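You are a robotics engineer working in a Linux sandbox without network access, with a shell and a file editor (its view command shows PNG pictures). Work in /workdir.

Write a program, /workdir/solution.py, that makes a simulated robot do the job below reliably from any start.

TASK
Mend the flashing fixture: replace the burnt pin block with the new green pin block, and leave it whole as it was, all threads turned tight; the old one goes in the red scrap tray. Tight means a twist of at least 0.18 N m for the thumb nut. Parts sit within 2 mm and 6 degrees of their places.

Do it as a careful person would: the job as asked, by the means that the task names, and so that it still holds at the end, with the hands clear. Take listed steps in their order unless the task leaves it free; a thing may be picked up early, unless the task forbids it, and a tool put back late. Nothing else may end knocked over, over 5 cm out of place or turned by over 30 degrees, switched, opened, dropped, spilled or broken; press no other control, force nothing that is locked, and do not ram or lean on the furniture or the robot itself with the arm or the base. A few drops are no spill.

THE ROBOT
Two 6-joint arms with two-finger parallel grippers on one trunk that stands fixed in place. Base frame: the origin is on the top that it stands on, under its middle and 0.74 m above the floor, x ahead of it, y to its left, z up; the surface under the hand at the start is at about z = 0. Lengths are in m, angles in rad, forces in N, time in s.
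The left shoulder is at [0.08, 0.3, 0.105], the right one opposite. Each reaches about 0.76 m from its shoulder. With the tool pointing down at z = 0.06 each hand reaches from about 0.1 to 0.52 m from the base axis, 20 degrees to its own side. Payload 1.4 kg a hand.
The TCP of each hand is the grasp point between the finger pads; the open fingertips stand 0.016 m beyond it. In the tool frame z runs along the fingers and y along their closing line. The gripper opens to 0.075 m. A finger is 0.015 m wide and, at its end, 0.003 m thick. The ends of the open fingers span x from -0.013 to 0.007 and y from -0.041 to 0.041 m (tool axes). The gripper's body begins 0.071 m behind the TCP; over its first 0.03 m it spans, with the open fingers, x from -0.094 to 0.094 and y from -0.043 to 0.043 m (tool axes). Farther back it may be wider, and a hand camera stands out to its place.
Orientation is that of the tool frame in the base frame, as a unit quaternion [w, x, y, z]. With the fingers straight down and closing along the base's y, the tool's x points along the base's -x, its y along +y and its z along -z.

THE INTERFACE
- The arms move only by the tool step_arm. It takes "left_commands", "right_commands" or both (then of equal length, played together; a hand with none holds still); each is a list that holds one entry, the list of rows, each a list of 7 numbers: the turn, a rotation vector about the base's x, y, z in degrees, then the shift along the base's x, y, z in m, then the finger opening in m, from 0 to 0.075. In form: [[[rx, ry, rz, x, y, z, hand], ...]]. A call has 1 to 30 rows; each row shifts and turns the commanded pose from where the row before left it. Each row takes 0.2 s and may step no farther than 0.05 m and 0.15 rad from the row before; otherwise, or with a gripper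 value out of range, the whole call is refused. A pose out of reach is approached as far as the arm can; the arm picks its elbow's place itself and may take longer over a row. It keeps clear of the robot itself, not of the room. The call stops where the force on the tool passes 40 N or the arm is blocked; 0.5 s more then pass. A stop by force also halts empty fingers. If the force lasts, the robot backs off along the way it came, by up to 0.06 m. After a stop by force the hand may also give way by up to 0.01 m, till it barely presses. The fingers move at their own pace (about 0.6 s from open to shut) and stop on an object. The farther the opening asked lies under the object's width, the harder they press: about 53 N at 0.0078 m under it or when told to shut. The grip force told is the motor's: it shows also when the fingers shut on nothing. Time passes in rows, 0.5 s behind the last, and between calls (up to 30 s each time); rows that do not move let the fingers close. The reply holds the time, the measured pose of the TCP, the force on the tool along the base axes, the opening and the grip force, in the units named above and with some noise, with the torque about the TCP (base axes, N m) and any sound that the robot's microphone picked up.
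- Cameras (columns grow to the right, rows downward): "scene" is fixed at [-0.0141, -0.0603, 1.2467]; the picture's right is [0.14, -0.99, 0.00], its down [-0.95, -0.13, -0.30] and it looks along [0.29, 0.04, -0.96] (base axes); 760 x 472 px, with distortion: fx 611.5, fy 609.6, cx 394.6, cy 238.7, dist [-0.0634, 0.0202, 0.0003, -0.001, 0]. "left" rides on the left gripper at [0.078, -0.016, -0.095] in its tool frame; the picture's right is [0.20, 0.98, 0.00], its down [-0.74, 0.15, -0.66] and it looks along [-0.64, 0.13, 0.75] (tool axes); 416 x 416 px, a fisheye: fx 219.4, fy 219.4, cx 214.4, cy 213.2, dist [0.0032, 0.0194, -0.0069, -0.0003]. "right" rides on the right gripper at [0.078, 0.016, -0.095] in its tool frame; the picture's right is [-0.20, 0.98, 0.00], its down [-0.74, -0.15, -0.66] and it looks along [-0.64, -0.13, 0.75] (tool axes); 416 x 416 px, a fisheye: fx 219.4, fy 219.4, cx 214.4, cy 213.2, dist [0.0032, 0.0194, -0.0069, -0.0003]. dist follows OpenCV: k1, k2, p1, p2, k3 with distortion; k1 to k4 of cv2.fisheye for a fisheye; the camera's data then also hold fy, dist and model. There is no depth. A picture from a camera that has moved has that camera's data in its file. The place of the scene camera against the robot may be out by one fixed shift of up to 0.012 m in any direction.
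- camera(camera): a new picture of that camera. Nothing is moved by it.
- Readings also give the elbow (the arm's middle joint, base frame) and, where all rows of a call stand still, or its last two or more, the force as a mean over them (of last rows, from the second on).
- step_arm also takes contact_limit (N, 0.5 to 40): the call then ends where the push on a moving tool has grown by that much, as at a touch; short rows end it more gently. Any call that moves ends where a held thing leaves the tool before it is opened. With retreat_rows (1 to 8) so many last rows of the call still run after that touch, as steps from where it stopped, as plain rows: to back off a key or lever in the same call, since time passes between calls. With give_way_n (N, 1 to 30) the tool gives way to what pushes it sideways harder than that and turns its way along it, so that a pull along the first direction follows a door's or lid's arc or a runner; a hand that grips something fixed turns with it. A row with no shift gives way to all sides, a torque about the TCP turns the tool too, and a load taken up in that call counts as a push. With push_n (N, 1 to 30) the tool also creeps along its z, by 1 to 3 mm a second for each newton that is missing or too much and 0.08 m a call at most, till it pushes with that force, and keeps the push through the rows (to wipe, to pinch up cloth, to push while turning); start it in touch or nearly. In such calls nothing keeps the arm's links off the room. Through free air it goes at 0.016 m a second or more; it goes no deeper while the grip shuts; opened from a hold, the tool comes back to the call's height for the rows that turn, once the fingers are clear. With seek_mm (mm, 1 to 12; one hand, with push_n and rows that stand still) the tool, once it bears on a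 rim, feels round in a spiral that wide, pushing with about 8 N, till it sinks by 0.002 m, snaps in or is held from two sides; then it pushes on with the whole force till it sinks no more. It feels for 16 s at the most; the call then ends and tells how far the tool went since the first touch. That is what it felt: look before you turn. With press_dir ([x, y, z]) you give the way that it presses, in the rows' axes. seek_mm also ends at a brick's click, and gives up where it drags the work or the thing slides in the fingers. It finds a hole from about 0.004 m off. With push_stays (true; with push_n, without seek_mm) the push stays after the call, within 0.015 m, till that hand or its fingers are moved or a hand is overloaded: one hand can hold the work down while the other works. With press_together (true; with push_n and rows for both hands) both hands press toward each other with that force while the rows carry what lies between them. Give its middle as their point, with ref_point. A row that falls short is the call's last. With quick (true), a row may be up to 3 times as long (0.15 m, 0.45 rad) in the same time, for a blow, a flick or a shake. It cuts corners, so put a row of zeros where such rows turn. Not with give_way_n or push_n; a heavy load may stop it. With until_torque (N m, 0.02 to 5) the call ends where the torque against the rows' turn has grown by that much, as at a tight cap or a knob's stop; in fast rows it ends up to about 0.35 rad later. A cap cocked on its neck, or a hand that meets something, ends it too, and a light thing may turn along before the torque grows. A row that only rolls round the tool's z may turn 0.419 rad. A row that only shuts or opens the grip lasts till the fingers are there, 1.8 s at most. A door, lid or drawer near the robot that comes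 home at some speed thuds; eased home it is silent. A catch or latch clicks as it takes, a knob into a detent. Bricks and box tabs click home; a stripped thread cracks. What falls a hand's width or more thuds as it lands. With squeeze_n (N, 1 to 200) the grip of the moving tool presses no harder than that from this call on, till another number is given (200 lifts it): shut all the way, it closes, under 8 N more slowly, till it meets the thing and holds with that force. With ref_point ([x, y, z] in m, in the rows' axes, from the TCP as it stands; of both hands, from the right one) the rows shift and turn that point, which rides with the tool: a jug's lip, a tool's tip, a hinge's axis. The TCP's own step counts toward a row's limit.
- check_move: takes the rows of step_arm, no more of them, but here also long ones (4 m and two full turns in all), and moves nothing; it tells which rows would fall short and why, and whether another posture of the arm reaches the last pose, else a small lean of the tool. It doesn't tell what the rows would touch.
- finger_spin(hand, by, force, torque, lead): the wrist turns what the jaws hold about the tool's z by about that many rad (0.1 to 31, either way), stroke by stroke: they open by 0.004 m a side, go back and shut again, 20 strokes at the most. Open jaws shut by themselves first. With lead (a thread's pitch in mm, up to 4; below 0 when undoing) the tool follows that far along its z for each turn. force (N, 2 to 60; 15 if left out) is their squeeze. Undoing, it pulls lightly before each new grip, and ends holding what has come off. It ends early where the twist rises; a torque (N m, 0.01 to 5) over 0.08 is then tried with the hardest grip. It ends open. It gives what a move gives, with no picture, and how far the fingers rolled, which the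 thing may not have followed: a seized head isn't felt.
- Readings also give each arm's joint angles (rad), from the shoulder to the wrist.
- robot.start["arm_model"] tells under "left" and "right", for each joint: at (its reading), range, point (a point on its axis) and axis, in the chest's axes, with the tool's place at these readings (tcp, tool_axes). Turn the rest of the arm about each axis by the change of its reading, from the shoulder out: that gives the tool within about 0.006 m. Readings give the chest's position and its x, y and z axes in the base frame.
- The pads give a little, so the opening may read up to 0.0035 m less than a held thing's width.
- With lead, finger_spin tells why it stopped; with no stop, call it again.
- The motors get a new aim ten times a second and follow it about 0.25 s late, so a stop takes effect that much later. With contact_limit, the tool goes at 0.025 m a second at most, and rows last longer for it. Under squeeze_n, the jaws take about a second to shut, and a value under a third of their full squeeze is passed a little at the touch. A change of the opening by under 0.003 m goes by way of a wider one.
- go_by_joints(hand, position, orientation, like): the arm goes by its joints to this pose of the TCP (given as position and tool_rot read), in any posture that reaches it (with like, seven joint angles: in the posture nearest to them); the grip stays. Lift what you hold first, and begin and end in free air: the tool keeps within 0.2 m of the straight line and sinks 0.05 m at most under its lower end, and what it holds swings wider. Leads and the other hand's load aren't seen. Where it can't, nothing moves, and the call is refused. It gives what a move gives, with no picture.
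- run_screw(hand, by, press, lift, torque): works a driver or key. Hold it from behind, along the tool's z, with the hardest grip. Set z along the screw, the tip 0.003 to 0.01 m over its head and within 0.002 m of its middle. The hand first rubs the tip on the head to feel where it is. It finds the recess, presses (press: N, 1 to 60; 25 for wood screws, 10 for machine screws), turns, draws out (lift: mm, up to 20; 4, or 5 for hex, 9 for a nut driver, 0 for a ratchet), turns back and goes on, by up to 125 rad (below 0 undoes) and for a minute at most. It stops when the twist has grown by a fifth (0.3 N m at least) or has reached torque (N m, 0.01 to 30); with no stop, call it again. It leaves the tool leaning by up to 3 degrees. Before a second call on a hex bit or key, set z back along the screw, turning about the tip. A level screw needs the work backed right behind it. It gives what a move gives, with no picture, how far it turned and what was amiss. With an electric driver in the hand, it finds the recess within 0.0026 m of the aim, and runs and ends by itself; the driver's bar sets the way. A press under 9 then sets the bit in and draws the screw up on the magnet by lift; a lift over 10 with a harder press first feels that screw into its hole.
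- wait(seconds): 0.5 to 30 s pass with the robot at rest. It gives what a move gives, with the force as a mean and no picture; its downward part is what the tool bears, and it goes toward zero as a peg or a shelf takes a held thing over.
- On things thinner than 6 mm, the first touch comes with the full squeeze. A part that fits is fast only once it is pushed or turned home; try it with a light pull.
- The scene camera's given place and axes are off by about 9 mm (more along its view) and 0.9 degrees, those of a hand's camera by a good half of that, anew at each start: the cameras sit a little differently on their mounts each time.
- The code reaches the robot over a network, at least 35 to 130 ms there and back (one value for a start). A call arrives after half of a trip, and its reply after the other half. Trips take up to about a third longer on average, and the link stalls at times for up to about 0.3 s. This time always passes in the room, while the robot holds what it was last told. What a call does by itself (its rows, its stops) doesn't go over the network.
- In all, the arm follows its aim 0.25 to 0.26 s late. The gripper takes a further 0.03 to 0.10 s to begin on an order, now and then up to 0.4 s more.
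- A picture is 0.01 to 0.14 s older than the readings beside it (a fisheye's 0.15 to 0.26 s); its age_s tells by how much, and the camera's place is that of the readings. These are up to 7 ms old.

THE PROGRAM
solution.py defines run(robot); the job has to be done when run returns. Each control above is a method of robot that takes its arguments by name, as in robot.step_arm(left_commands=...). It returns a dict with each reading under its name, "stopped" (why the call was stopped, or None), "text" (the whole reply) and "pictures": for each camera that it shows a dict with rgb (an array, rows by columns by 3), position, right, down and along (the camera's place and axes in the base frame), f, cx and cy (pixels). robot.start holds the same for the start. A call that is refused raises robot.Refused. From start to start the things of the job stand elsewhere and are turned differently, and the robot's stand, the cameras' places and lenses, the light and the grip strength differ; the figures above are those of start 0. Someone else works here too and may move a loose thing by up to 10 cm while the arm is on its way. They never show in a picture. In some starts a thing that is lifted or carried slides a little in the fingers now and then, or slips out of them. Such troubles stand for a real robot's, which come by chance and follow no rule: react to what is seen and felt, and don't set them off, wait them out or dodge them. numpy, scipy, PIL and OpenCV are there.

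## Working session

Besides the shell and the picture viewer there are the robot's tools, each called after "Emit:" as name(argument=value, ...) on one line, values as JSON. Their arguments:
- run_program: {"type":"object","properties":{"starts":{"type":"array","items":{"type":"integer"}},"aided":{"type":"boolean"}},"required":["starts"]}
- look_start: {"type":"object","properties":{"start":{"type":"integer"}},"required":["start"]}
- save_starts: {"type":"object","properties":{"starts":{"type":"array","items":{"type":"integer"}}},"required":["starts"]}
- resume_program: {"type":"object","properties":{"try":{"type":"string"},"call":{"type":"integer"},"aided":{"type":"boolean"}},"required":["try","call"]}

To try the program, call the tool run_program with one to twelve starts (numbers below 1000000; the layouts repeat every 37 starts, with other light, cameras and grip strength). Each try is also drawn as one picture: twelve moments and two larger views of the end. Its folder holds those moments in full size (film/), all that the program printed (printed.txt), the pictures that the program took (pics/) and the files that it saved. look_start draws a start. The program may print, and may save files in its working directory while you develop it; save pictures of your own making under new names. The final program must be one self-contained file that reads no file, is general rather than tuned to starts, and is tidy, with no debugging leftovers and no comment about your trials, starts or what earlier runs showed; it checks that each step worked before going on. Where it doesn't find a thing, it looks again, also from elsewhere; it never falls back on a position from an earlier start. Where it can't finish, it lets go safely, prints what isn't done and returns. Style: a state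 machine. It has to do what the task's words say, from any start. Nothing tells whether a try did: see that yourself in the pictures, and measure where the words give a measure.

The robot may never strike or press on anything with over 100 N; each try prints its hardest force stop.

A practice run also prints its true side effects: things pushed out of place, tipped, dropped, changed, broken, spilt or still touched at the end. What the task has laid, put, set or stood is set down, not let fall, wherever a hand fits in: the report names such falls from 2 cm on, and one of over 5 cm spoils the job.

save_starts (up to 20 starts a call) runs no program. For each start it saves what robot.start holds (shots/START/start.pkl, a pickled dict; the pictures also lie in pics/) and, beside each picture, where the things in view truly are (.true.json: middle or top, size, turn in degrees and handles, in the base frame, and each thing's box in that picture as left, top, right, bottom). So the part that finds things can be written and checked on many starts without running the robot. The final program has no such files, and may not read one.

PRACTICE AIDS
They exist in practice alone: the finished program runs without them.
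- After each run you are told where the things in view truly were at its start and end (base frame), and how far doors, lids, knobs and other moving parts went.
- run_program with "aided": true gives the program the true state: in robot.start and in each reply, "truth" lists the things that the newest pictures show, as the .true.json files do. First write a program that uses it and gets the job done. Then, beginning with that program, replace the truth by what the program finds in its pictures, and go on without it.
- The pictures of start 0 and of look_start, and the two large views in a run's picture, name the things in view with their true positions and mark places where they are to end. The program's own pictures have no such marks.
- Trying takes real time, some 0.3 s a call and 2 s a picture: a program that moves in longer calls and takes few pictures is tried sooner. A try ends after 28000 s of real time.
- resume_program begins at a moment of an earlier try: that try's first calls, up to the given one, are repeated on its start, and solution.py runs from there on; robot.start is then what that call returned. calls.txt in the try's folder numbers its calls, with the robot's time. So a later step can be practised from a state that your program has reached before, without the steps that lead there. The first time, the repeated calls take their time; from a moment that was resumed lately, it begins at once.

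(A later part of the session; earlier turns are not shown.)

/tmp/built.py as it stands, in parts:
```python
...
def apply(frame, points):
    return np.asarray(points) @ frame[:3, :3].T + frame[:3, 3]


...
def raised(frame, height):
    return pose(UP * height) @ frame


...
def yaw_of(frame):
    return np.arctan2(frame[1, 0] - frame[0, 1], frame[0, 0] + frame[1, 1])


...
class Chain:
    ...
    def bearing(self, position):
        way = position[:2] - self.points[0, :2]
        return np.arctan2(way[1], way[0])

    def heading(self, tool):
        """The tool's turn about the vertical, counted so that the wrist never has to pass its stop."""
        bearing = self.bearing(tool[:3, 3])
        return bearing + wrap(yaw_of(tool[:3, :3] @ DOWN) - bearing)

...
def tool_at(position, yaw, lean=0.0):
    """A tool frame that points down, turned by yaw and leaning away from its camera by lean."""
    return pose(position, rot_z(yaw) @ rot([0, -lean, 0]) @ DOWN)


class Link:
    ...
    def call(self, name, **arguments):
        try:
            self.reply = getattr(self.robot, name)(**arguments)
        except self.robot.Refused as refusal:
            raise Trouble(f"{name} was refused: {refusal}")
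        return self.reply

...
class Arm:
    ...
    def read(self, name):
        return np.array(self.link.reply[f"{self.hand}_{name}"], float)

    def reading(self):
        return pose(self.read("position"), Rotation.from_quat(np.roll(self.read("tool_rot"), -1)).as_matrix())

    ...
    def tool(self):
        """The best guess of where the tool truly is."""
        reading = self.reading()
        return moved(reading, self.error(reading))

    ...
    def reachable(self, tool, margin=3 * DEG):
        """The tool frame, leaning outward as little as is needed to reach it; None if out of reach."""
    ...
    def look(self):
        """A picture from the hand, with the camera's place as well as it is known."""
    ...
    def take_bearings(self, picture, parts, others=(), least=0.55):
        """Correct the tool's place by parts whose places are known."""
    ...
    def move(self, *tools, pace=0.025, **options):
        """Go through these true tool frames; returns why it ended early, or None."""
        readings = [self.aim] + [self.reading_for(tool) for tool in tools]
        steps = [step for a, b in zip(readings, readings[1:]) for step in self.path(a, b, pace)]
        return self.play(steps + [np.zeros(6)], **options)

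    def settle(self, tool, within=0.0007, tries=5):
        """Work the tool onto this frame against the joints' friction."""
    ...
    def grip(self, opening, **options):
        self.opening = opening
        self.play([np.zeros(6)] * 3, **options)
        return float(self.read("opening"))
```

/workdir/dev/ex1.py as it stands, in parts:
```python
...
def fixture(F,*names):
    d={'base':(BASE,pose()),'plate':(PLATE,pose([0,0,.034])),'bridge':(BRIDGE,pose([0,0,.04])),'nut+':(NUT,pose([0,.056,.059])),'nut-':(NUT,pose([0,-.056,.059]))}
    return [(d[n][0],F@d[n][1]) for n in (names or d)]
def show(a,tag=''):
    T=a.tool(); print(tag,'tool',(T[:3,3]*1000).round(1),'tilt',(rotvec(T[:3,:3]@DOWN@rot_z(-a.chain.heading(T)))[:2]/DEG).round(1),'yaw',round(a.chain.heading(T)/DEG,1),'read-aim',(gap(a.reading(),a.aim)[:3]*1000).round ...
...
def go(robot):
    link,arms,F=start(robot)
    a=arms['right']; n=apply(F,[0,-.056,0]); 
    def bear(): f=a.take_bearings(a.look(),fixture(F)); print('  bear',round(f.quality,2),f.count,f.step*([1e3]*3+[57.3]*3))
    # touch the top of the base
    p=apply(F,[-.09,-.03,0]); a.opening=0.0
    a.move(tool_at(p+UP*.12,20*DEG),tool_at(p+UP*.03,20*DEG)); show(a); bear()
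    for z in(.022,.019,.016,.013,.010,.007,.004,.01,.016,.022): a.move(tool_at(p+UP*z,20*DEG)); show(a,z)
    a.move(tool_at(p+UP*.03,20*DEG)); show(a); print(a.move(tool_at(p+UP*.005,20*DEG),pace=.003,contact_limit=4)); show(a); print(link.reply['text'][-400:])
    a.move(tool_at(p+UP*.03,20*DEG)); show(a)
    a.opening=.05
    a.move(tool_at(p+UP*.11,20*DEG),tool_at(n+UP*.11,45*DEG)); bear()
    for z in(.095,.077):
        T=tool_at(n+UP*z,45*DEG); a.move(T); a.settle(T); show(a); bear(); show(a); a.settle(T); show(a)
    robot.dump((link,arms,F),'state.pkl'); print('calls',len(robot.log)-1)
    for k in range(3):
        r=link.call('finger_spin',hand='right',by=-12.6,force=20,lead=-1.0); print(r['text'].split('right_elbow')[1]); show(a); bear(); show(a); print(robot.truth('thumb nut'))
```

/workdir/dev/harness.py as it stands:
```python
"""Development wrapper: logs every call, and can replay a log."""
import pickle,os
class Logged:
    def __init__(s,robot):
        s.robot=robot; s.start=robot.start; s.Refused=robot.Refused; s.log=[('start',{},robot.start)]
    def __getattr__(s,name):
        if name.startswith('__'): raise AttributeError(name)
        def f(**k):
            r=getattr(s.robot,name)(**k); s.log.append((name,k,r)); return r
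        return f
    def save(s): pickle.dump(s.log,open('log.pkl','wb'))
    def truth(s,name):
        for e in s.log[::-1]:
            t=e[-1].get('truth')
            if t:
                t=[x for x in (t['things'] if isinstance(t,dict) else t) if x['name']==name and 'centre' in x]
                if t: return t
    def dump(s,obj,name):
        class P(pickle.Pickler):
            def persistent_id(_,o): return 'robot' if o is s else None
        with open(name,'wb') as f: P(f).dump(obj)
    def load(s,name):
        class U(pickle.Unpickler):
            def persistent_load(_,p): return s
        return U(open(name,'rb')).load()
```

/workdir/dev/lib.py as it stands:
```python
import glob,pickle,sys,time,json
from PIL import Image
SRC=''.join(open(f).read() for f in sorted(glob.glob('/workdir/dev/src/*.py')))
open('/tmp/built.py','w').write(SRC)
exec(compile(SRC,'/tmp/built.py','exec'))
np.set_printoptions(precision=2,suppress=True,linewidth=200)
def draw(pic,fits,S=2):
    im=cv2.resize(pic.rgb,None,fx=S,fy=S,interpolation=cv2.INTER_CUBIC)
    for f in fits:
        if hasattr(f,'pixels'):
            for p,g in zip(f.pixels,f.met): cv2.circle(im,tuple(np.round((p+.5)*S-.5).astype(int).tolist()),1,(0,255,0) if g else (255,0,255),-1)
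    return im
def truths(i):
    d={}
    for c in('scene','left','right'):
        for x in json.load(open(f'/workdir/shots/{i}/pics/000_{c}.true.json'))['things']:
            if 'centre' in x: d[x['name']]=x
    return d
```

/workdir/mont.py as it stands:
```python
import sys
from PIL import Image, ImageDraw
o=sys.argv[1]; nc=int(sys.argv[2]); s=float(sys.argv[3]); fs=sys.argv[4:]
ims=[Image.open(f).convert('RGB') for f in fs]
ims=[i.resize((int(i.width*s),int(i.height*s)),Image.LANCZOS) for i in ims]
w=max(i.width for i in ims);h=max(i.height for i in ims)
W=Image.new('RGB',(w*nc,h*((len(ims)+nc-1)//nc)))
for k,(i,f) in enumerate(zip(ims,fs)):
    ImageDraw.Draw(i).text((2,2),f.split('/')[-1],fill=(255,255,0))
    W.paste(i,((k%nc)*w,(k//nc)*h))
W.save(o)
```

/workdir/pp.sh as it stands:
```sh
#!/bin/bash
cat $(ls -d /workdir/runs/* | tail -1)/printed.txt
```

Emit:
resume_program(try="008_start1", call=80, aided=true)

```text
start 1: the program ran to its end; ended at 471 s after 57 calls; force stops 0; side effects: fx bridge is still touched; picture: runs/010_start1/film.png
truly, at the start (base frame, m): green pin block middle [0.343, 0.194, 0.009], turned -99.0 degrees; nest plate middle [0.3, 0.04, 0.037], turned -90.0 degrees; reference board middle [0.3, 0.04, 0.041], turned -90.0 degrees; red bridge middle [0.3, 0.04, 0.05], turned -90.0 degrees; thumb nut middle [0.3, 0.096, 0.066], turned -90.0 degrees; thumb nut middle [0.3, -0.016, 0.066], turned -90.0 degrees; red scrap tray top [0.32, -0.156, 0.004], turned -59.0 degrees; white plug middle [0.351, 0.295, 0.005], turned -90.0 degrees; white plug middle [0.351, 0.341, 0.005], turned -90.0 degrees; blue plug middle [0.348, 0.395, 0.005], turned -90.0 degrees; blue plug middle [0.347, 0.441,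 0.005], turned -90.0 degrees; red scrap tray middle [0.32, -0.156, 0.014], turned -59.0 degrees; docked watch head middle [0.469, 0.47, 0.051], turned -20.0 degrees; white lead middle [0.229, 0.318, 0.002]; red plug middle [0.348, 0.495, 0.005], turned -90.0 degrees; blue lead middle [0.229, 0.418, 0.002]
truly, at the end (base frame, m): green pin block middle [0.343, 0.194, 0.009], turned -99.0 degrees; nest plate middle [0.3, 0.04, 0.037], turned -90.0 degrees; reference board middle [0.3, 0.04, 0.041], turned -90.0 degrees; red bridge middle [0.3, 0.04, 0.05], turned -90.0 degrees; thumb nut middle [0.3, 0.096, 0.066], turned -90.0 degrees; thumb nut middle [0.3, -0.016, 0.07], turned -145.0 degrees; burnt pin block middle [0.3, 0.04, 0.027], turned -90.0 degrees; red scrap tray top [0.32, -0.156, 0.004], turned -59.0 degrees; white plug middle [0.351, 0.295, 0.005], turned -90.0 degrees; white plug middle [0.351, 0.341, 0.005], turned -90.0 degrees; red scrap tray middle [0.32, -0.156, 0.014], turned -59.0 degrees; blue plug middle [0.348, 0.395, 0.005], turned -90.0 degrees; docked watch head middle [0.469, 0.47, 0.051], turned -20.0 degrees; blue plug middle [0.347, 0.441, 0.005], turned -90.0 degrees; white lead middle [0.229, 0.318, 0.002]; fixture leaflet middle [0.541, -0.092, 0.133], turned -98.0 degrees
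0)]
None
 tool [292.5 -18.7  77.6] tilt [-0.8 -0.7] yaw -47.6 read-aim [-0.1 -0.7 -0.8] F [1.8 1.7 0.4] M [-0.05  0.04  0.01] g 0.0247 21.0 None
[([0.3, -0.016, 0.072], 26.0, 0)]
 tool [293.5 -19.8  76.7] tilt [-1.  -2.5] yaw -47.8 read-aim [ 0.4 -1.7 -1.1] F [2.8 1.1 2.6] M [-0.05  0.04  0.01] g 0.0252 15.9 None
[([0.3, -0.016, 0.071], -173.0, 0)]
 tool [296.  -22.   76.9] tilt [-0.8 -1.5] yaw -48.2 read-aim [ 2.8 -4.  -0.7] F [3.7 0.4 0.2] M [-0.01 -0.09  0.09] g 0.0247 15.9 None
[([0.3, -0.016, 0.071], -6.0, 0)]
 tool [293.4 -16.5  77.5] tilt [ 0.5 -1.8] yaw 52.8 read-aim [0. 0. 0.] F [ 0.7 -0.8  1.8] M [ 0.03  0.07 -0.11] g 0.025 16.8 stopped in row 15 (right hand): the torque grew by the amount asked; the commanded pose is now the measured one
[([0.3, -0.016, 0.07], -106.0, 0)]
 tool [293.3 -16.7  77.6] tilt [ 0.1 -0.5] yaw 51.5 read-aim [2.2 0.1 0.8] F [-2.4 -2.2  0.2] M [ 0.07 -0.18  0.07] g 0.0247 53.7 None
[([0.3, -0.016, 0.07], -107.0, 0)]
 tool [293.2 -16.7  77.6] tilt [ 0.4 -0.3] yaw 46.9 read-aim [1.3 0.6 1.2] F [-1.3  0.6  0.7] M [-0.23 -0.21  0.03] g 0.0245 53.3 None
[([0.3, -0.016, 0.07], -112.0, 0)]
 tool [294.1 -16.5  77.4] tilt [ 0.4 -0.2] yaw 43.2 read-aim [0.8 1.  1.1] F [1.5 2.2 4.7] M [-0.07 -0.13  0.07] g 0.0245 53.0 None
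[([0.3, -0.016, 0.07], -116.0, 0)]
 tool [294.6 -16.4  77.1] tilt [ 0.5 -0.1] yaw 39.1 read-aim [1.8 1.2 0.9] F [3.5 3.7 5.9] M [-0.13 -0.09  0.07] g 0.0245 53.1 None
[([0.3, -0.016, 0.07], -120.0, 0)]
 tool [294.9 -16.3  76.7] tilt [ 0.6 -0.1] yaw 35.2 read-aim [1.9 1.3 0.5] F [1.8 1.1 3.4] M [-0.01 -0.04  0.05] g 0.0245 53.3 None
[([0.3, -0.016, 0.07], -125.0, 0)]
 tool [295.1 -16.5  76.7] tilt [ 0.6 -0.1] yaw 31.2 read-aim [2.5 1.3 0.3] F [0.9 1.4 3.3] M [-0.09 -0.07  0.08] g 0.0245 53.0 None
[([0.3, -0.016, 0.07], -129.0, 0)]
 tool [295.3 -16.6  76.6] tilt [0.4 0. ] yaw 27.6 read-aim [2.5 1.3 0.4] F [3.3 2.1 4.1] M [ 0.07 -0.1   0.09] g 0.0245 52.9 None
[([0.3, -0.016, 0.07], -132.0, 0)]
 tool [295.4 -17.   76.6] tilt [ 0.5 -0.1] yaw 23.3 read-aim [2.8 0.8 0.1] F [1.9 1.6 3.3] M [-0.02 -0.08  0.04] g 0.0245 53.3 None
[([0.3, -0.016, 0.07], -137.0, 0)]
 tool [295.4 -17.1  76.7] tilt [ 0.4 -0.2] yaw 19.4 read-aim [2.5 0.8 0.2] F [0.8 1.2 1.7] M [0.02 0.   0.05] g 0.0245 53.4 None
[([0.3, -0.016, 0.07], -141.0, 0)]
 tool [295.4 -17.3  76.9] tilt [ 0.4 -0.3] yaw 15.1 read-aim [2.4 1.  0.5] F [2.6 2.7 3.1] M [-0.01 -0.03  0.07] g 0.0245 52.8 None
[([0.3, -0.016, 0.07], -145.0, 0)]
[([0.3, -0.016, 0.07], -145.0, 0)]
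```

```bash
cd /workdir; cat > dev/ex2.py <<'EOF'
from ex1 import *
def go(robot):
    link,arms,F=robot.load('/workdir/runs/008_start1/state.pkl'); link.reply=robot.start
    a=arms['right']; n=apply(F,[0,-.056,0]); a.aim=a.reading(); a.opening=.04
    def bear(parts=None): f=a.take_bearings(a.look(),parts or fixture(F,'base','plate','bridge','nut+'),least=.45)
    def nuts(): print([(x['centre'],x['yaw'],x['tilt']) for x in robot.truth('thumb nut')][1:])
    b=a.chain.bearing(n); z=.080
    for k in range(8):
        T=tool_at(n+UP*z,b+90*DEG); a.opening=.045; a.move(T); bear(); a.settle(T); show(a)
        t0=link.reply['time_s']
        r=link.call('finger_spin',hand='right',by=8,force=20,lead=1.0,torque=.3); print(round(r['time_s']-t0),r['text'].split('1.0]]')[1].replace('\n',' | ')); bear(); show(a); nuts(); a.aim=a.reading(); z=max(.078,z-.001)
        if r['stopped']: break
    robot.dump((link,arms,F),'state.pkl'); print('calls',len(robot.log)-1)
    T=tool_at(n+UP*z,b+30*DEG); a.opening=.045; a.move(T); bear(); a.settle(T); show(a)
    a.grip(0,squeeze_n=200); y=a.chain.heading(a.tool()); show(a); nuts()
    for k in range(12):
        y-=3*DEG; a.move(tool_at(n+UP*z,y)); bear(); show(a); nuts()
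    a.grip(.04); bear(); nuts()
EOF
```

```text
(no output)
```

Emit:
resume_program(try="010_start1", call=136, aided=true)

```text
start 1: the program ran to its end; ended at 645 s after 61 calls; force stops 0; side effects: none; picture: runs/011_start1/film.png
truly, at the start (base frame, m): green pin block middle [0.343, 0.194, 0.009], turned -99.0 degrees; nest plate middle [0.3, 0.04, 0.037], turned -90.0 degrees; reference board middle [0.3, 0.04, 0.041], turned -90.0 degrees; red bridge middle [0.3, 0.04, 0.05], turned -90.0 degrees; thumb nut middle [0.3, 0.096, 0.066], turned -90.0 degrees; thumb nut middle [0.3, -0.016, 0.066], turned -90.0 degrees; red scrap tray top [0.32, -0.156, 0.004], turned -59.0 degrees; white plug middle [0.351, 0.295, 0.005], turned -90.0 degrees; white plug middle [0.351, 0.341, 0.005], turned -90.0 degrees; blue plug middle [0.348, 0.395, 0.005], turned -90.0 degrees; blue plug middle [0.347, 0.441, 0.005], turned -90.0 degrees; red scrap tray middle [0.32, -0.156, 0.014], turned -59.0 degrees; docked watch head middle [0.469, 0.47, 0.051], turned -20.0 degrees; white lead middle [0.229, 0.318, 0.002]; red plug middle [0.348, 0.495, 0.005], turned -90.0 degrees; blue lead middle [0.229, 0.418, 0.002]
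truly, at the end (base frame, m): green pin block middle [0.343, 0.194, 0.009], turned -99.0 degrees; nest plate middle [0.3, 0.04, 0.037], turned -90.0 degrees; reference board middle [0.3, 0.04, 0.041], turned -90.0 degrees; red bridge middle [0.3, 0.04, 0.05], turned -90.0 degrees; thumb nut middle [0.3, 0.096, 0.066], turned -90.0 degrees; thumb nut middle [0.3, -0.016, 0.066], turned 71.0 degrees; red scrap tray top [0.32, -0.156, 0.004], turned -59.0 degrees; white plug middle [0.351, 0.295, 0.005], turned -90.0 degrees; white plug middle [0.351, 0.341, 0.005], turned -90.0 degrees; red scrap tray middle [0.32, -0.156, 0.014], turned -59.0 degrees; blue plug middle [0.348, 0.395, 0.005], turned -90.0 degrees; docked watch head middle [0.469, 0.47, 0.051], turned -20.0 degrees; blue plug middle [0.347, 0.441, 0.005], turned -90.0 degrees; white lead middle [0.229, 0.318, 0.002]; red plug middle [0.348, 0.495, 0.005], turned -90.0 degrees; fixture leaflet middle [0.541, -0.092, 0.133], turned -98.0 degrees
0.0389 0.0 the twist at the wrist rose to the torque asked for
[([0.3, -0.016, 0.066], 93.0, 0)]
calls 27
 tool [292.6 -18.6  77.7] tilt [-0.2 -0.2] yaw 80.7 read-aim [ 0.  -0.7 -0.3] F [0.9 1.5 0.3] M [-0.02  0.01  0.01] g 0.0448 0.0 None
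 tool [292.8 -18.9  77.4] tilt [-0.4 -0.2] yaw 80.8 read-aim [ 0.2 -1.  -0.6] F [-0.7 -0.4 -0.1] M [-0.02  0.03 -0.02] g 0.0241 54.3 None
[([0.3, -0.016, 0.066], 93.0, 0)]
 tool [292.9 -18.9  77.4] tilt [-0.5 -0.1] yaw 80.7 read-aim [ 1.3 -1.9 -0.7] F [-1.8 -4.7 -0.6] M [-0.02  0.    0.27] g 0.0241 53.9 None
[([0.3, -0.016, 0.066], 93.0, 0)]
 tool [292.9 -18.5  77.4] tilt [-0.2  0. ] yaw 78.3 read-aim [ 0.7 -0.8 -0.8] F [-1.7 -2.3 -0.1] M [-0.1   0.06  0.34] g 0.0241 54.2 None
[([0.3, -0.016, 0.066], 93.0, 0)]
 tool [292.9 -18.5  77.7] tilt [ 0.  -0.1] yaw 75.8 read-aim [ 0.7 -0.5 -0.6] F [-0.6  0.2  0.4] M [-0.09  0.17  0.47] g 0.0241 54.2 None
[([0.3, -0.016, 0.066], 91.0, 0)]
 tool [292.7 -18.5  77.8] tilt [-0.1 -0.2] yaw 72.9 read-aim [ 0.2 -0.5 -0.3] F [-3.  -3.  -0.6] M [0.   0.16 0.51] g 0.0241 54.1 None
[([0.3, -0.016, 0.066], 88.0, 0)]
 tool [292.6 -18.4  77.8] tilt [-0.2 -0.1] yaw 70.2 read-aim [ 0.4 -0.7 -0.2] F [-0.5  0.7  0.4] M [-0.11  0.11  0.6 ] g 0.0241 54.0 None
[([0.3, -0.016, 0.066], 86.0, 0)]
 tool [292.6 -18.3  77.7] tilt [-0.2  0.1] yaw 67.1 read-aim [ 0.2 -0.5 -0.5] F [1.1 3.4 2.4] M [-0.1   0.13  0.6 ] g 0.0241 53.9 None
[([0.3, -0.016, 0.066], 84.0, 0)]
 tool [292.3 -18.4  77.9] tilt [-0.2 -0. ] yaw 64.7 read-aim [ 0.2 -0.6 -0.5] F [-2.9 -0.5 -0.4] M [-0.08 -0.06  0.73] g 0.0243 53.8 None
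[([0.3, -0.016, 0.066], 82.0, 0)]
 tool [292.1 -18.5  78.1] tilt [-0.  -0.1] yaw 61.9 read-aim [-0.2 -0.6 -0.2] F [-2.6 -1.2 -0.1] M [-0.01  0.03  0.7 ] g 0.0243 53.5 None
[([0.3, -0.016, 0.066], 80.0, 0)]
 tool [292.  -18.4  78. ] tilt [-0.1 -0. ] yaw 59.0 read-aim [-0.2 -0.6 -0.1] F [-4.4 -1.9 -0.6] M [-0.07 -0.11  0.78] g 0.0243 53.9 None
[([0.3, -0.016, 0.066], 77.0, 0)]
 tool [292.  -18.4  77.9] tilt [-0.   0.1] yaw 56.3 read-aim [-0.4 -0.5 -0.1] F [-3.1 -1.7 -0.2] M [-0.01 -0.11  0.88] g 0.0243 54.3 None
[([0.3, -0.016, 0.066], 75.0, 0)]
 tool [291.8 -18.3  78. ] tilt [0.1 0.1] yaw 53.4 read-aim [-0.5 -0.7 -0.2] F [-2.3 -0.3  0.2] M [-0.03 -0.18  0.91] g 0.0245 53.5 None
[([0.3, -0.016, 0.066], 73.0, 0)]
 tool [291.8 -18.3  78. ] tilt [0.1 0.2] yaw 50.5 read-aim [-0.5 -0.5 -0.2] F [-2.1  0.2 -0.8] M [-0.04 -0.18  0.87] g 0.0245 54.5 None
[([0.3, -0.016, 0.066], 72.0, 0)]
[([0.3, -0.016, 0.066], 71.0, 0)]
```

```bash
cd /workdir; ./pp.sh | head -n 24
```

```text
 tool [292.5 -18.2  79.9] tilt [0.1 0.1] yaw 140.7 read-aim [-0.1 -0.3 -0.1] F [1.7 2.1 0.4] M [ 0.01  0.03 -0.01] g 0.0455 0.0 None
31  | fingers rolled: 7.994 | strokes: 4
 tool [293.1 -15.1  86.6] tilt [ 0.3 -1.6] yaw 51.2 read-aim [2.2 1.7 7.4] F [0.2 0.1 0.6] M [-0.03  0.03  0.01] g 0.0385 0.1 None
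[([0.3, -0.016, 0.069], 127.0, 0)]
 tool [292.5 -18.4  78.6] tilt [-0.1  0.3] yaw 140.6 read-aim [-0.1 -0.5 -0.4] F [-1.1  0.  -1.6] M [-0.03 -0.01 -0.02] g 0.0446 0.1 None
30  | fingers rolled: 7.994 | strokes: 4
 tool [294.  -14.3  84.6] tilt [ 0.8 -1. ] yaw 51.0 read-aim [4.2 2.3 7. ] F [-2.1 -2.6 -0.5] M [0.03 0.01 0.02] g 0.0385 0.1 None
[([0.3, -0.016, 0.068], 37.0, 0)]
 tool [292.7 -17.6  78.3] tilt [0.1 0.2] yaw 140.6 read-aim [0.1 0.3 0.3] F [0.8 1.6 0. ] M [ 0.03 -0.03  0.  ] g 0.0446 0.1 None
33  | fingers rolled: 7.994 | strokes: 4
 tool [293.9 -15.1  82.9] tilt [-0.3 -0.6] yaw 49.5 read-aim [3.6 2.  5.6] F [-0.7 -1.2  0.2] M [-0.02 -0.02  0.02] g 0.0385 0.0 None
[([0.3, -0.016, 0.067], -55.0, 0)]
 tool [292.4 -17.3  77.9] tilt [0.3 0. ] yaw 140.7 read-aim [-0.2  0.6 -0.1] F [1.2 1.5 0.8] M [-0.03  0.01 -0.04] g 0.0446 0.1 None
33  | fingers rolled: 5.463 | strokes: 4 | stopped: the twist at the wrist rose to the torque asked for
 tool [294.3 -19.9  79.4] tilt [1.6 0.9] yaw 39.2 read-aim [ 2.8 -3.9  3.8] F [0.5 1.5 1.4] M [ 0.02  0.03 -0.01] g 0.0389 0.0 the twist at the wrist rose to the torque asked for
[([0.3, -0.016, 0.066], 93.0, 0)]
calls 27
 tool [292.6 -18.6  77.7] tilt [-0.2 -0.2] yaw 80.7 read-aim [ 0.  -0.7 -0.3] F [0.9 1.5 0.3] M [-0.02  0.01  0.01] g 0.0448 0.0 None
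 tool [292.8 -18.9  77.4] tilt [-0.4 -0.2] yaw 80.8 read-aim [ 0.2 -1.  -0.6] F [-0.7 -0.4 -0.1] M [-0.02  0.03 -0.02] g 0.0241 54.3 None
[([0.3, -0.016, 0.066], 93.0, 0)]
 tool [292.9 -18.9  77.4] tilt [-0.5 -0.1] yaw 80.7 read-aim [ 1.3 -1.9 -0.7] F [-1.8 -4.7 -0.6] M [-0.02  0.    0.27] g 0.0241 53.9 None
[([0.3, -0.016, 0.066], 93.0, 0)]
 tool [292.9 -18.5  77.4] tilt [-0.2  0. ] yaw 78.3 read-aim [ 0.7 -0.8 -0.8] F [-1.7 -2.3 -0.1] M [-0.1   0.06  0.34] g 0.0241 54.2 None
[([0.3, -0.016, 0.066], 93.0, 0)]
```

```bash
cd /workdir; cat > dev/ex2.py <<'EOF'
from ex1 import *
def go(robot):
    link,arms,F=robot.load('/workdir/runs/007_start1/state.pkl')
    R,L=arms['right'],arms['left']; R.aim=R.reading(); R.opening=0
    on=['base','plate','bridge','nut+']
    def bear(a): f=a.take_bearings(a.look(),fixture(F,*on),least=.45); return f
    def tr(n): print(n,[(x['centre'],x['yaw'],x['tilt']) for x in robot.truth(n) or []])
    def P(x,y,z,yaw): return tool_at(apply(F,[x,y,z]),yaw*DEG+yaw_of(F))
    def up(a,z=.12): T=a.tool(); a.move(a.reachable(raised(T,z-T[2,3])),pace=.006)
    def put(a,x,y,z,yaw,op):
        a.move(a.reachable(P(x,y,.115,yaw)),P(x,y,z+.008,yaw)); bear(a); print(a.move(P(x,y,z-.008,yaw),pace=.003,contact_limit=4)); show(a,'put'); a.grip(op); a.move(P(x,y,.07,yaw)); bear(a); up(a)
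    def pick(a,x,y,z,yaw,op,sq=20):
        a.opening=op; a.move(a.reachable(P(x,y,.115,yaw))); bear(a)
        for h in(z+.02,z): T=P(x,y,h,yaw); a.move(T); bear(a); a.settle(T)
        a.grip(0,squeeze_n=sq); bear(a); show(a,'pick')
    up(R); put(R,-.10,-.12,.021,45,.045); tr('thumb nut'); R.move(R.home)
    L.opening=.045; n=apply(F,[0,.056,0]); b=L.chain.bearing(n); z=.080
    L.move(L.reachable(tool_at(n+UP*.12,b-60*DEG))); bear(L); on.remove('nut+')
    for k in range(8):
        T=tool_at(n+UP*z,b-60*DEG); L.opening=.045; L.move(T); bear(L); L.settle(T)
        r=link.call('finger_spin',hand='left',by=-9,force=20,lead=-1.0); print(r['text'].split('1.0]]')[1].replace('\n',' | ')); bear(L); show(L); L.aim=L.reading(); z+=.001
        if L.read('opening')<.03: break
    L.opening=0; up(L); put(L,-.10,.17,.021,-45,.045); tr('thumb nut')
    on[:]=['base','plate']
    pick(L,0,0,.066,-90,.045); up(L); bear(L); tr('red bridge'); put(L,.085,0,.026,-90,.045); tr('red bridge')
    L.move(L.reachable(P(-.02,0,.1,-90))); bear(L);L.move(L.reachable(P(0,0,.08,-60))); bear(L)
    robot.dump((link,arms,F),'state1.pkl'); print('calls',len(robot.log)-1)
    pick(L,0,0,.059,-90,.05); up(L,.07); bear(L); tr('reference board'); up(L,.1); put(L,-.10,.11,.022,-90,.05); tr('reference board')
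    L.move(L.reachable(P(0,0,.08,-60))); bear(L)
    on[:]=['base']
    pick(L,0,0,.051,-90,.07); up(L,.11); bear(L); tr('nest plate'); put(L,-.10,-.01,.019,-90,.07); tr('nest plate')
    for p in((0,0,.10,-90),(0,0,.07,-90),(0,0,.07,0),(0,.03,.09,-130),(0,0,.1,40)):
        L.move(L.reachable(P(*p))); bear(L)
    robot.dump((link,arms,F),'state2.pkl'); print('calls',len(robot.log)-1); print(robot.truth('burnt pin block'))
EOF
```

```text
(no output)
```

Emit:
resume_program(try="007_start1", call=60, aided=true)

```text
start 1: the program ran to its end; ended at 887 s after 169 calls; force stops 0; side effects: none; picture: runs/012_start1/film.png
truly, at the start (base frame, m): green pin block middle [0.343, 0.194, 0.009], turned -99.0 degrees; nest plate middle [0.3, 0.04, 0.037], turned -90.0 degrees; reference board middle [0.3, 0.04, 0.041], turned -90.0 degrees; red bridge middle [0.3, 0.04, 0.05], turned -90.0 degrees; thumb nut middle [0.3, 0.096, 0.066], turned -90.0 degrees; thumb nut middle [0.3, -0.016, 0.066], turned -90.0 degrees; red scrap tray top [0.32, -0.156, 0.004], turned -59.0 degrees; white plug middle [0.351, 0.295, 0.005], turned -90.0 degrees; white plug middle [0.351, 0.341, 0.005], turned -90.0 degrees; blue plug middle [0.348, 0.395, 0.005], turned -90.0 degrees; blue plug middle [0.347, 0.441, 0.005], turned -90.0 degrees; red scrap tray middle [0.32, -0.156, 0.014], turned -59.0 degrees; docked watch head middle [0.469, 0.47, 0.051], turned -20.0 degrees; white lead middle [0.229, 0.318, 0.002]; red plug middle [0.348, 0.495, 0.005], turned -90.0 degrees; blue lead middle [0.229, 0.418, 0.002]
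truly, at the end (base frame, m): green pin block middle [0.343, 0.194, 0.009], turned -99.0 degrees; nest plate middle [0.202, 0.029, 0.003], turned -91.0 degrees; reference board middle [0.203, 0.15, 0.004], turned -90.0 degrees; red bridge middle [0.387, 0.041, 0.01], turned -89.0 degrees; thumb nut middle [0.197, 0.21, 0.007], turned -60.0 degrees; thumb nut middle [0.199, -0.082, 0.007], turned 120.0 degrees; burnt pin block middle [0.3, 0.04, 0.027], turned -90.0 degrees; red scrap tray top [0.32, -0.156, 0.004], turned -59.0 degrees; red scrap tray middle [0.32, -0.156, 0.014], turned -59.0 degrees; fixture leaflet middle [0.541, -0.092, 0.133], turned -98.0 degrees; white lead middle [0.229, 0.318, 0.002]; blue lead middle [0.229, 0.418, 0.002]; blue plug middle [0.347, 0.441, 0.005], turned -90.0 degrees
 0.01] g 0.0241 54.0 stopped in row 4 (left hand): the force on the tool changed by as much as was asked; the commanded pose now lies on the row's line, as far along as the tool got
thumb nut [([0.197, 0.21, 0.007], -60.0, 0), ([0.199, -0.082, 0.007], 120.0, 0)]
pick tool [292.8  36.5  65.8] tilt [0.1 0. ] yaw -90.0 read-aim [-0.3  0.4  0.1] F [ 0.4 -0.3  2.4] M [ 0.01  0.03 -0.1 ] g 0.0218 15.9 None
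red bridge [([0.302, 0.038, 0.101], -90.0, 0)]
stopped in row 6 (left hand): the force on the tool changed by as much as was asked; the commanded pose now lies on the row's line, as far along as the tool got
put tool [378.6  38.1  26.8] tilt [ 0.3 -0.1] yaw -88.9 read-aim [0. 0. 0.] F [-3.1  2.2 -2. ] M [-0.02  0.    0.01] g 0.0218 16.2 stopped in row 6 (left hand): the force on the tool changed by as much as was asked; the commanded pose now lies on the row's line, as far along as the tool got
red bridge [([0.387, 0.041, 0.01], -89.0, 0)]
calls 103
pick tool [290.1  37.9  58.2] tilt [-0.  0.] yaw -89.4 read-aim [-2.1  0.6 -0.2] F [-1.7  1.2 -0.4] M [ 0.   -0.02 -0.03] g 0.0227 16.0 None
reference board [([0.302, 0.038, 0.05], -90.0, 0)]
stopped in row 7 (left hand): the force on the tool changed by as much as was asked; the commanded pose now lies on the row's line, as far along as the tool got
put tool [190.5 148.8  19.8] tilt [0.2 0.1] yaw -89.6 read-aim [0. 0. 0.] F [ 0.2 -0.9  4.3] M [-0.04  0.04  0.  ] g 0.0227 16.4 stopped in row 7 (left hand): the force on the tool changed by as much as was asked; the commanded pose now lies on the row's line, as far along as the tool got
reference board [([0.203, 0.15, 0.004], -90.0, 0)]
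pick tool [292.3  36.2  48.5] tilt [-0.2  0.4] yaw -90.2 read-aim [-0.8 -0.7 -1.6] F [-0.7  0.5  0.1] M [-0.02 -0.02  0.  ] g 0.0495 16.2 None
nest plate [([0.302, 0.038, 0.094], -90.0, 0)]
stopped in row 6 (left hand): the force on the tool changed by as much as was asked; the commanded pose now lies on the row's line, as far along as the tool got
put tool [193.1  26.8  18.3] tilt [-0.1  0.7] yaw -91.0 read-aim [0. 0. 0.] F [-0.3  0.4 -0.2] M [-0.02  0.02  0.  ] g 0.0495 16.5 stopped in row 6 (left hand): the force on the tool changed by as much as was asked; the commanded pose now lies on the row's line, as far along as the tool got
nest plate [([0.202, 0.029, 0.003], -91.0, 0)]
calls 169
[{'name': 'burnt pin block', 'centre': [0.3, 0.04, 0.027], 'size': [0.042, 0.042, 0.019], 'yaw': -90.0, 'tilt': 0, 'foot_top_z': [0.018, 0.037]}]
```

```bash
cd /workdir; ./pp.sh | cut -c1-190 | head -n 18; ls runs/012_start1/pics/*.png | xargs -n1 basename | tr '\n' ' '
```

```text
stopped in row 7 (right hand): the force on the tool changed by as much as was asked; the commanded pose now lies on the row's line, as far along as the tool got
put tool [192.1 -83.9  16.8] tilt [-0.   0.6] yaw 45.2 read-aim [0. 0. 0.] F [-0.8  0.3  1.6] M [-0.02 -0.1   0.03] g 0.0243 51.7 stopped in row 7 (right hand): the force on the tool changed
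thumb nut [([0.3, 0.096, 0.066], -90.0, 0), ([0.199, -0.082, 0.007], 120.0, 0)]
 | fingers rolled: -9.006 | strokes: 4
 tool [293.   95.3  80.7] tilt [ 0.9 -0.9] yaw 49.6 read-aim [0.7 1.3 2.3] F [-1.8  1.6 -0.6] M [0.   0.   0.02] g 0.0385 0.1 None
 | fingers rolled: -9.006 | strokes: 4
 tool [292.8  95.6  83.7] tilt [-0.1 -1.1] yaw 46.3 read-aim [3.1 3.1 3.5] F [0.3 0.  1. ] M [ 0.01  0.01 -0.04] g 0.0385 0.0 None
 | fingers rolled: -9.006 | strokes: 4
 tool [292.7  95.2  83.9] tilt [-0.2 -0.8] yaw 45.9 read-aim [3.2 2.1 2.4] F [-0.8  0.4  0.5] M [0.02 0.   0.02] g 0.0385 0.1 None
 | fingers rolled: -9.006 | strokes: 4
 tool [292.4  94.7  85.3] tilt [ 0.4 -1. ] yaw 43.6 read-aim [2.6 1.4 2.6] F [-1.7 -0.4 -0.4] M [-0.03  0.03  0.02] g 0.0385 0.0 None
 | fingers rolled: -9.006 | strokes: 4
 tool [292.4  94.9  85.7] tilt [-0.4 -0.4] yaw 44.5 read-aim [2.8 1.8 2.4] F [-1.6  0.6 -0.6] M [-0.01  0.    0.01] g 0.0396 0.0 None
 | fingers rolled: -9.006 | strokes: 4
 tool [292.6  94.9  89. ] tilt [-0.2 -1. ] yaw 44.4 read-aim [2.7 2.1 4.4] F [-0.8  1.1  0.1] M [-0.03  0.03  0.03] g 0.0385 0.1 None
 | fingers rolled: -9.006 | strokes: 4
 tool [291.4  94.5  92. ] tilt [ 0.5 -0.9] yaw 45.8 read-aim [1.3 1.4 6.4] F [-1.1  0.6  0.1] M [0.04 0.   0.03] g 0.0385 0.1 None
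 | fingers rolled: -9.006 | strokes: 4
076_right.png 079_right.png 083_right.png 088_left.png 090_left.png 098_left.png 100_left.png 108_left.png 110_left.png 115_left.png 117_left.png 122_left.png 124_left.png 129_left.png 131_left.png 138_left.png 140_left.png 145_left.png 147_left.png 153_left.png 156_left.png 160_left.png 163_left.png 165_left.png 172_left.png 175_left.png 177_left.png 179_left.png 183_left.png 186_left.png 189_left.png 191_left.png 193_left.png 200_left.png 207_left.png 209_left.png 212_left.png 216_left.png 219_left.png 221_left.png 223_left.png 230_left.png 237_left.png 239_left.png 241_left.png 245_left.png 248_left.png 250_left.png 252_left.png 254_left.png 256_left.png 
```

```bash
cd /workdir; ./pp.sh | cut -c1-190 | sed -n 18,21p; python - <<'EOF'
import pickle
L=pickle.load(open('/workdir/runs/012_start1/log.pkl','rb'))
for i,(n,k,r) in enumerate(L[:75]):
    if n=='camera' and k['camera']=='left':
        t=r['truth']; t=t['things'] if isinstance(t,dict) else t
        print(i,L[i-1][0],[(x['centre'][2],x['yaw']) for x in t if x['name']=='thumb nut' and abs(x['centre'][1]-.096)<.01])
EOF
cd runs/012_start1/pics; python /workdir/mont.py /workdir/v/a.png 3 1.3 156_left.png 177_left.png 179_left.png 189_left.png 191_left.png 207_left.png 209_left.png 219_left.png 239_left.png
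```

```text
 | fingers rolled: -9.006 | strokes: 4
 tool [293.1  95.9  90.9] tilt [-0.6 -0.5] yaw 44.5 read-aim [3.8 2.5 4.3] F [-1.6 -0.2 -1. ] M [ 0.02 -0.02  0.04] g 0.0385 0.1 None
stopped in row 4 (left hand): the force on the tool changed by as much as was asked; the commanded pose now lies on the row's line, as far along as the tool got
put tool [190.2 208.1  25.3] tilt [0.1 0.7] yaw -45.0 read-aim [0. 0. 0.] F [-0.7  0.2  2.6] M [ 0.02 -0.06  0.01] g 0.0241 54.0 stopped in row 4 (left hand): the force on the tool changed b
11 step_arm [(0.066, -90.0)]
13 step_arm [(0.066, -90.0)]
20 finger_spin [(0.067, 64.0)]
22 step_arm [(0.067, 64.0)]
29 finger_spin [(0.069, -149.0)]
31 step_arm [(0.069, -149.0)]
35 finger_spin [(0.07, 0.0)]
37 step_arm [(0.07, 0.0)]
41 finger_spin [(0.072, 147.0)]
43 step_arm [(0.072, 147.0)]
47 finger_spin [(0.072, -61.0)]
49 step_arm [(0.072, -61.0)]
55 finger_spin [(0.072, 89.0)]
57 step_arm [(0.072, 89.0)]
61 finger_spin [(0.072, -119.0)]
63 step_arm [(0.072, -119.0)]
68 finger_spin [(0.072, 30.0)]
71 step_arm []
```

View /workdir/v/a.png

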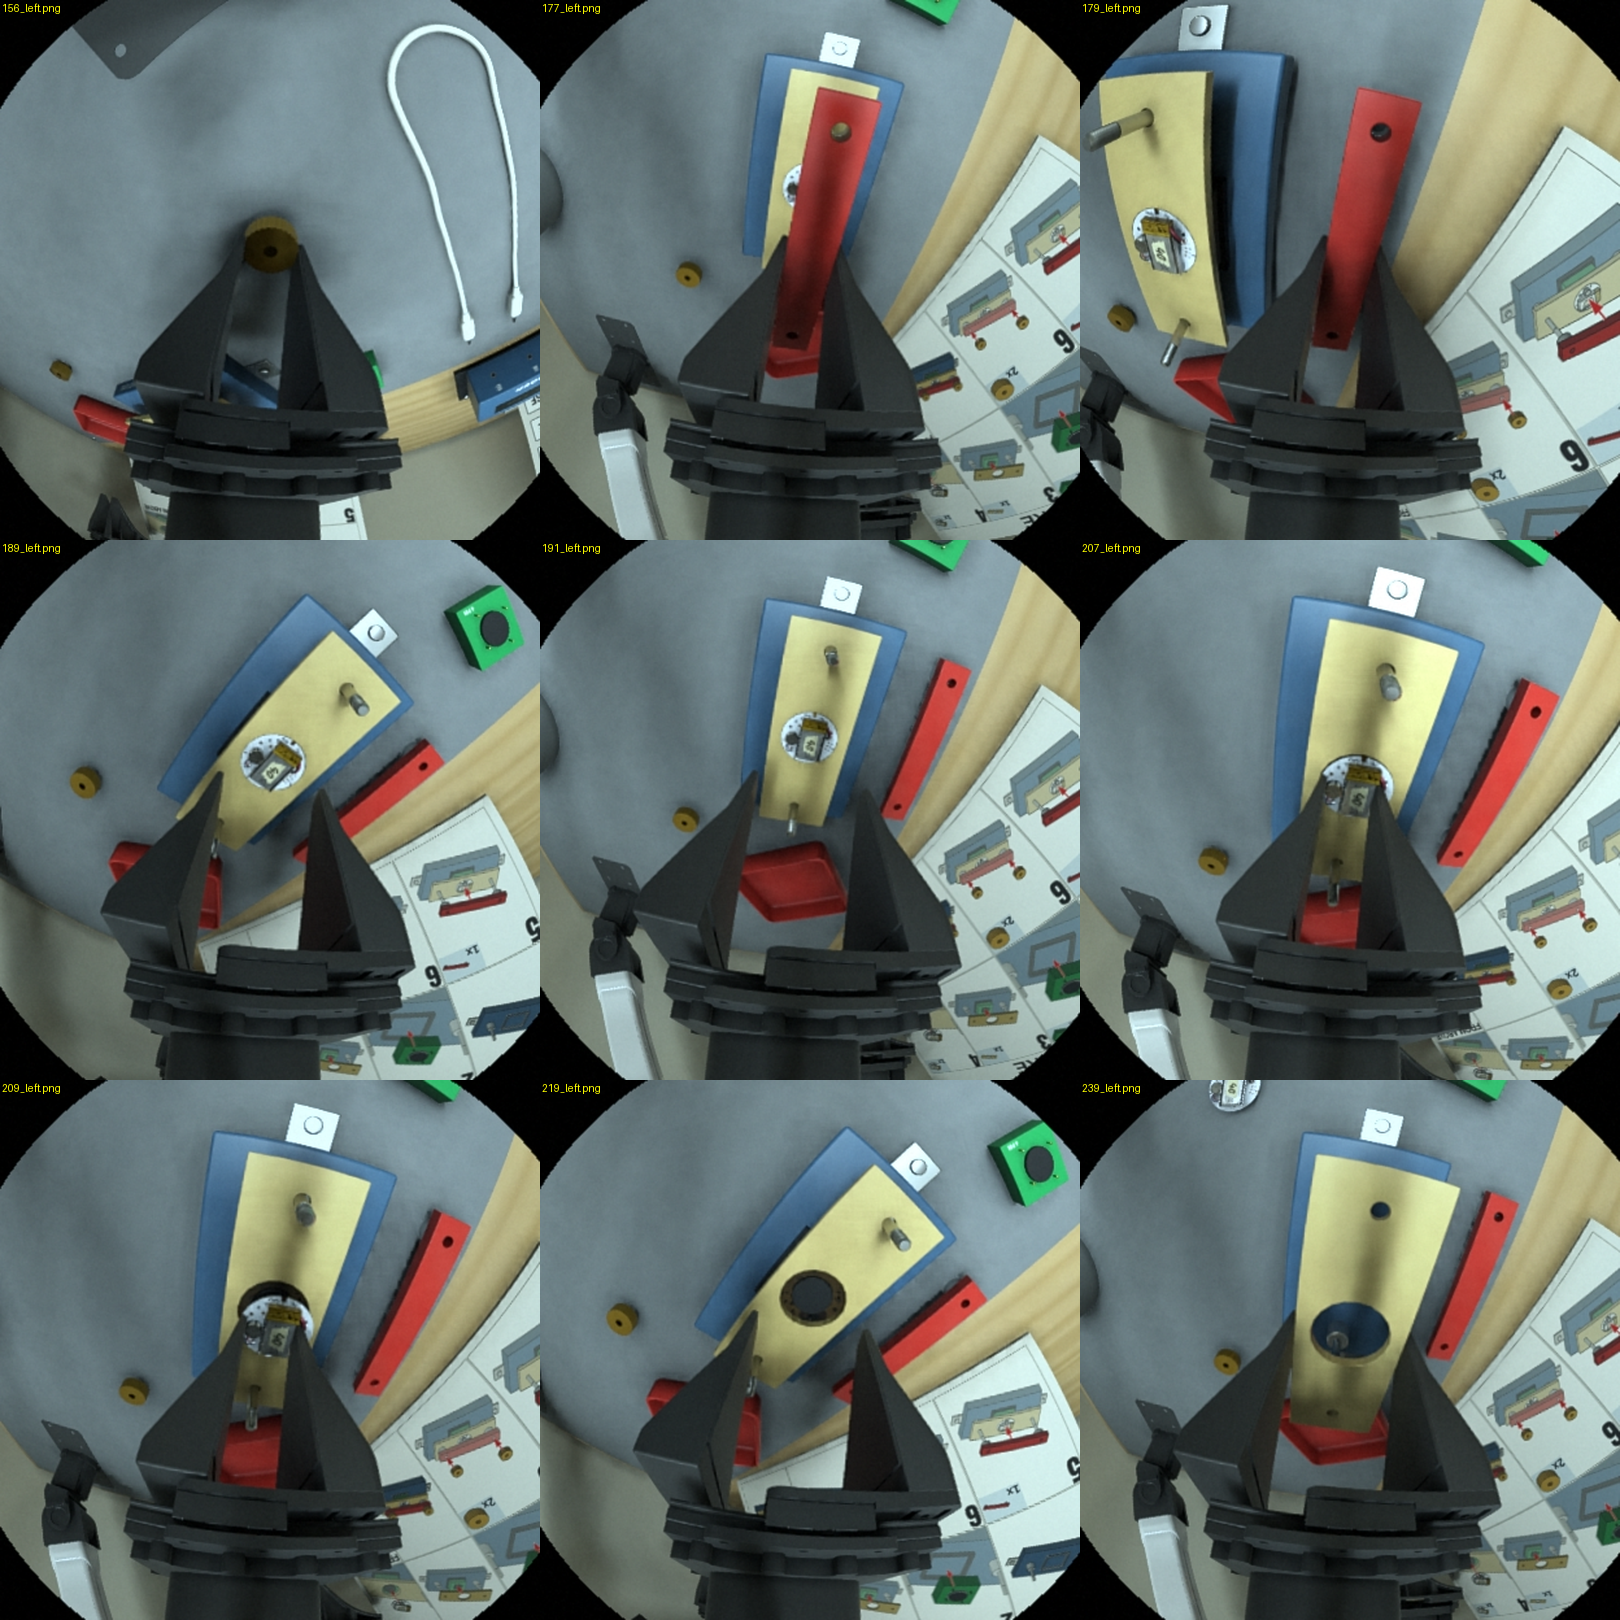

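```bash
cd /workdir/runs/012_start1/pics; python - <<'EOF'
from PIL import Image
items=[('179_left.png',65,185,45),('189_left.png',210,170,40),('193_left.png',208,170,45),('200_left.png',210,185,50),('209_left.png',212,185,50),('219_left.png',210,167,40),('223_left.png',210,180,50),('239_left.png',208,195,50),('212_left.png',210,190,50)]
W=Image.new('RGB',(540*3,540*3))
for i,(f,x,y,r) in enumerate(items): W.paste(Image.open(f).crop((x-r,y-r,x+r,y+r)).resize((540,540),Image.LANCZOS),(540*(i%3),540*(i//3)))
W.save('/workdir/v/a.png')
EOF
python /workdir/mont.py /workdir/v/b.png 2 2 248_left.png 250_left.png 252_left.png 256_left.png
```

```text
(no output)
```

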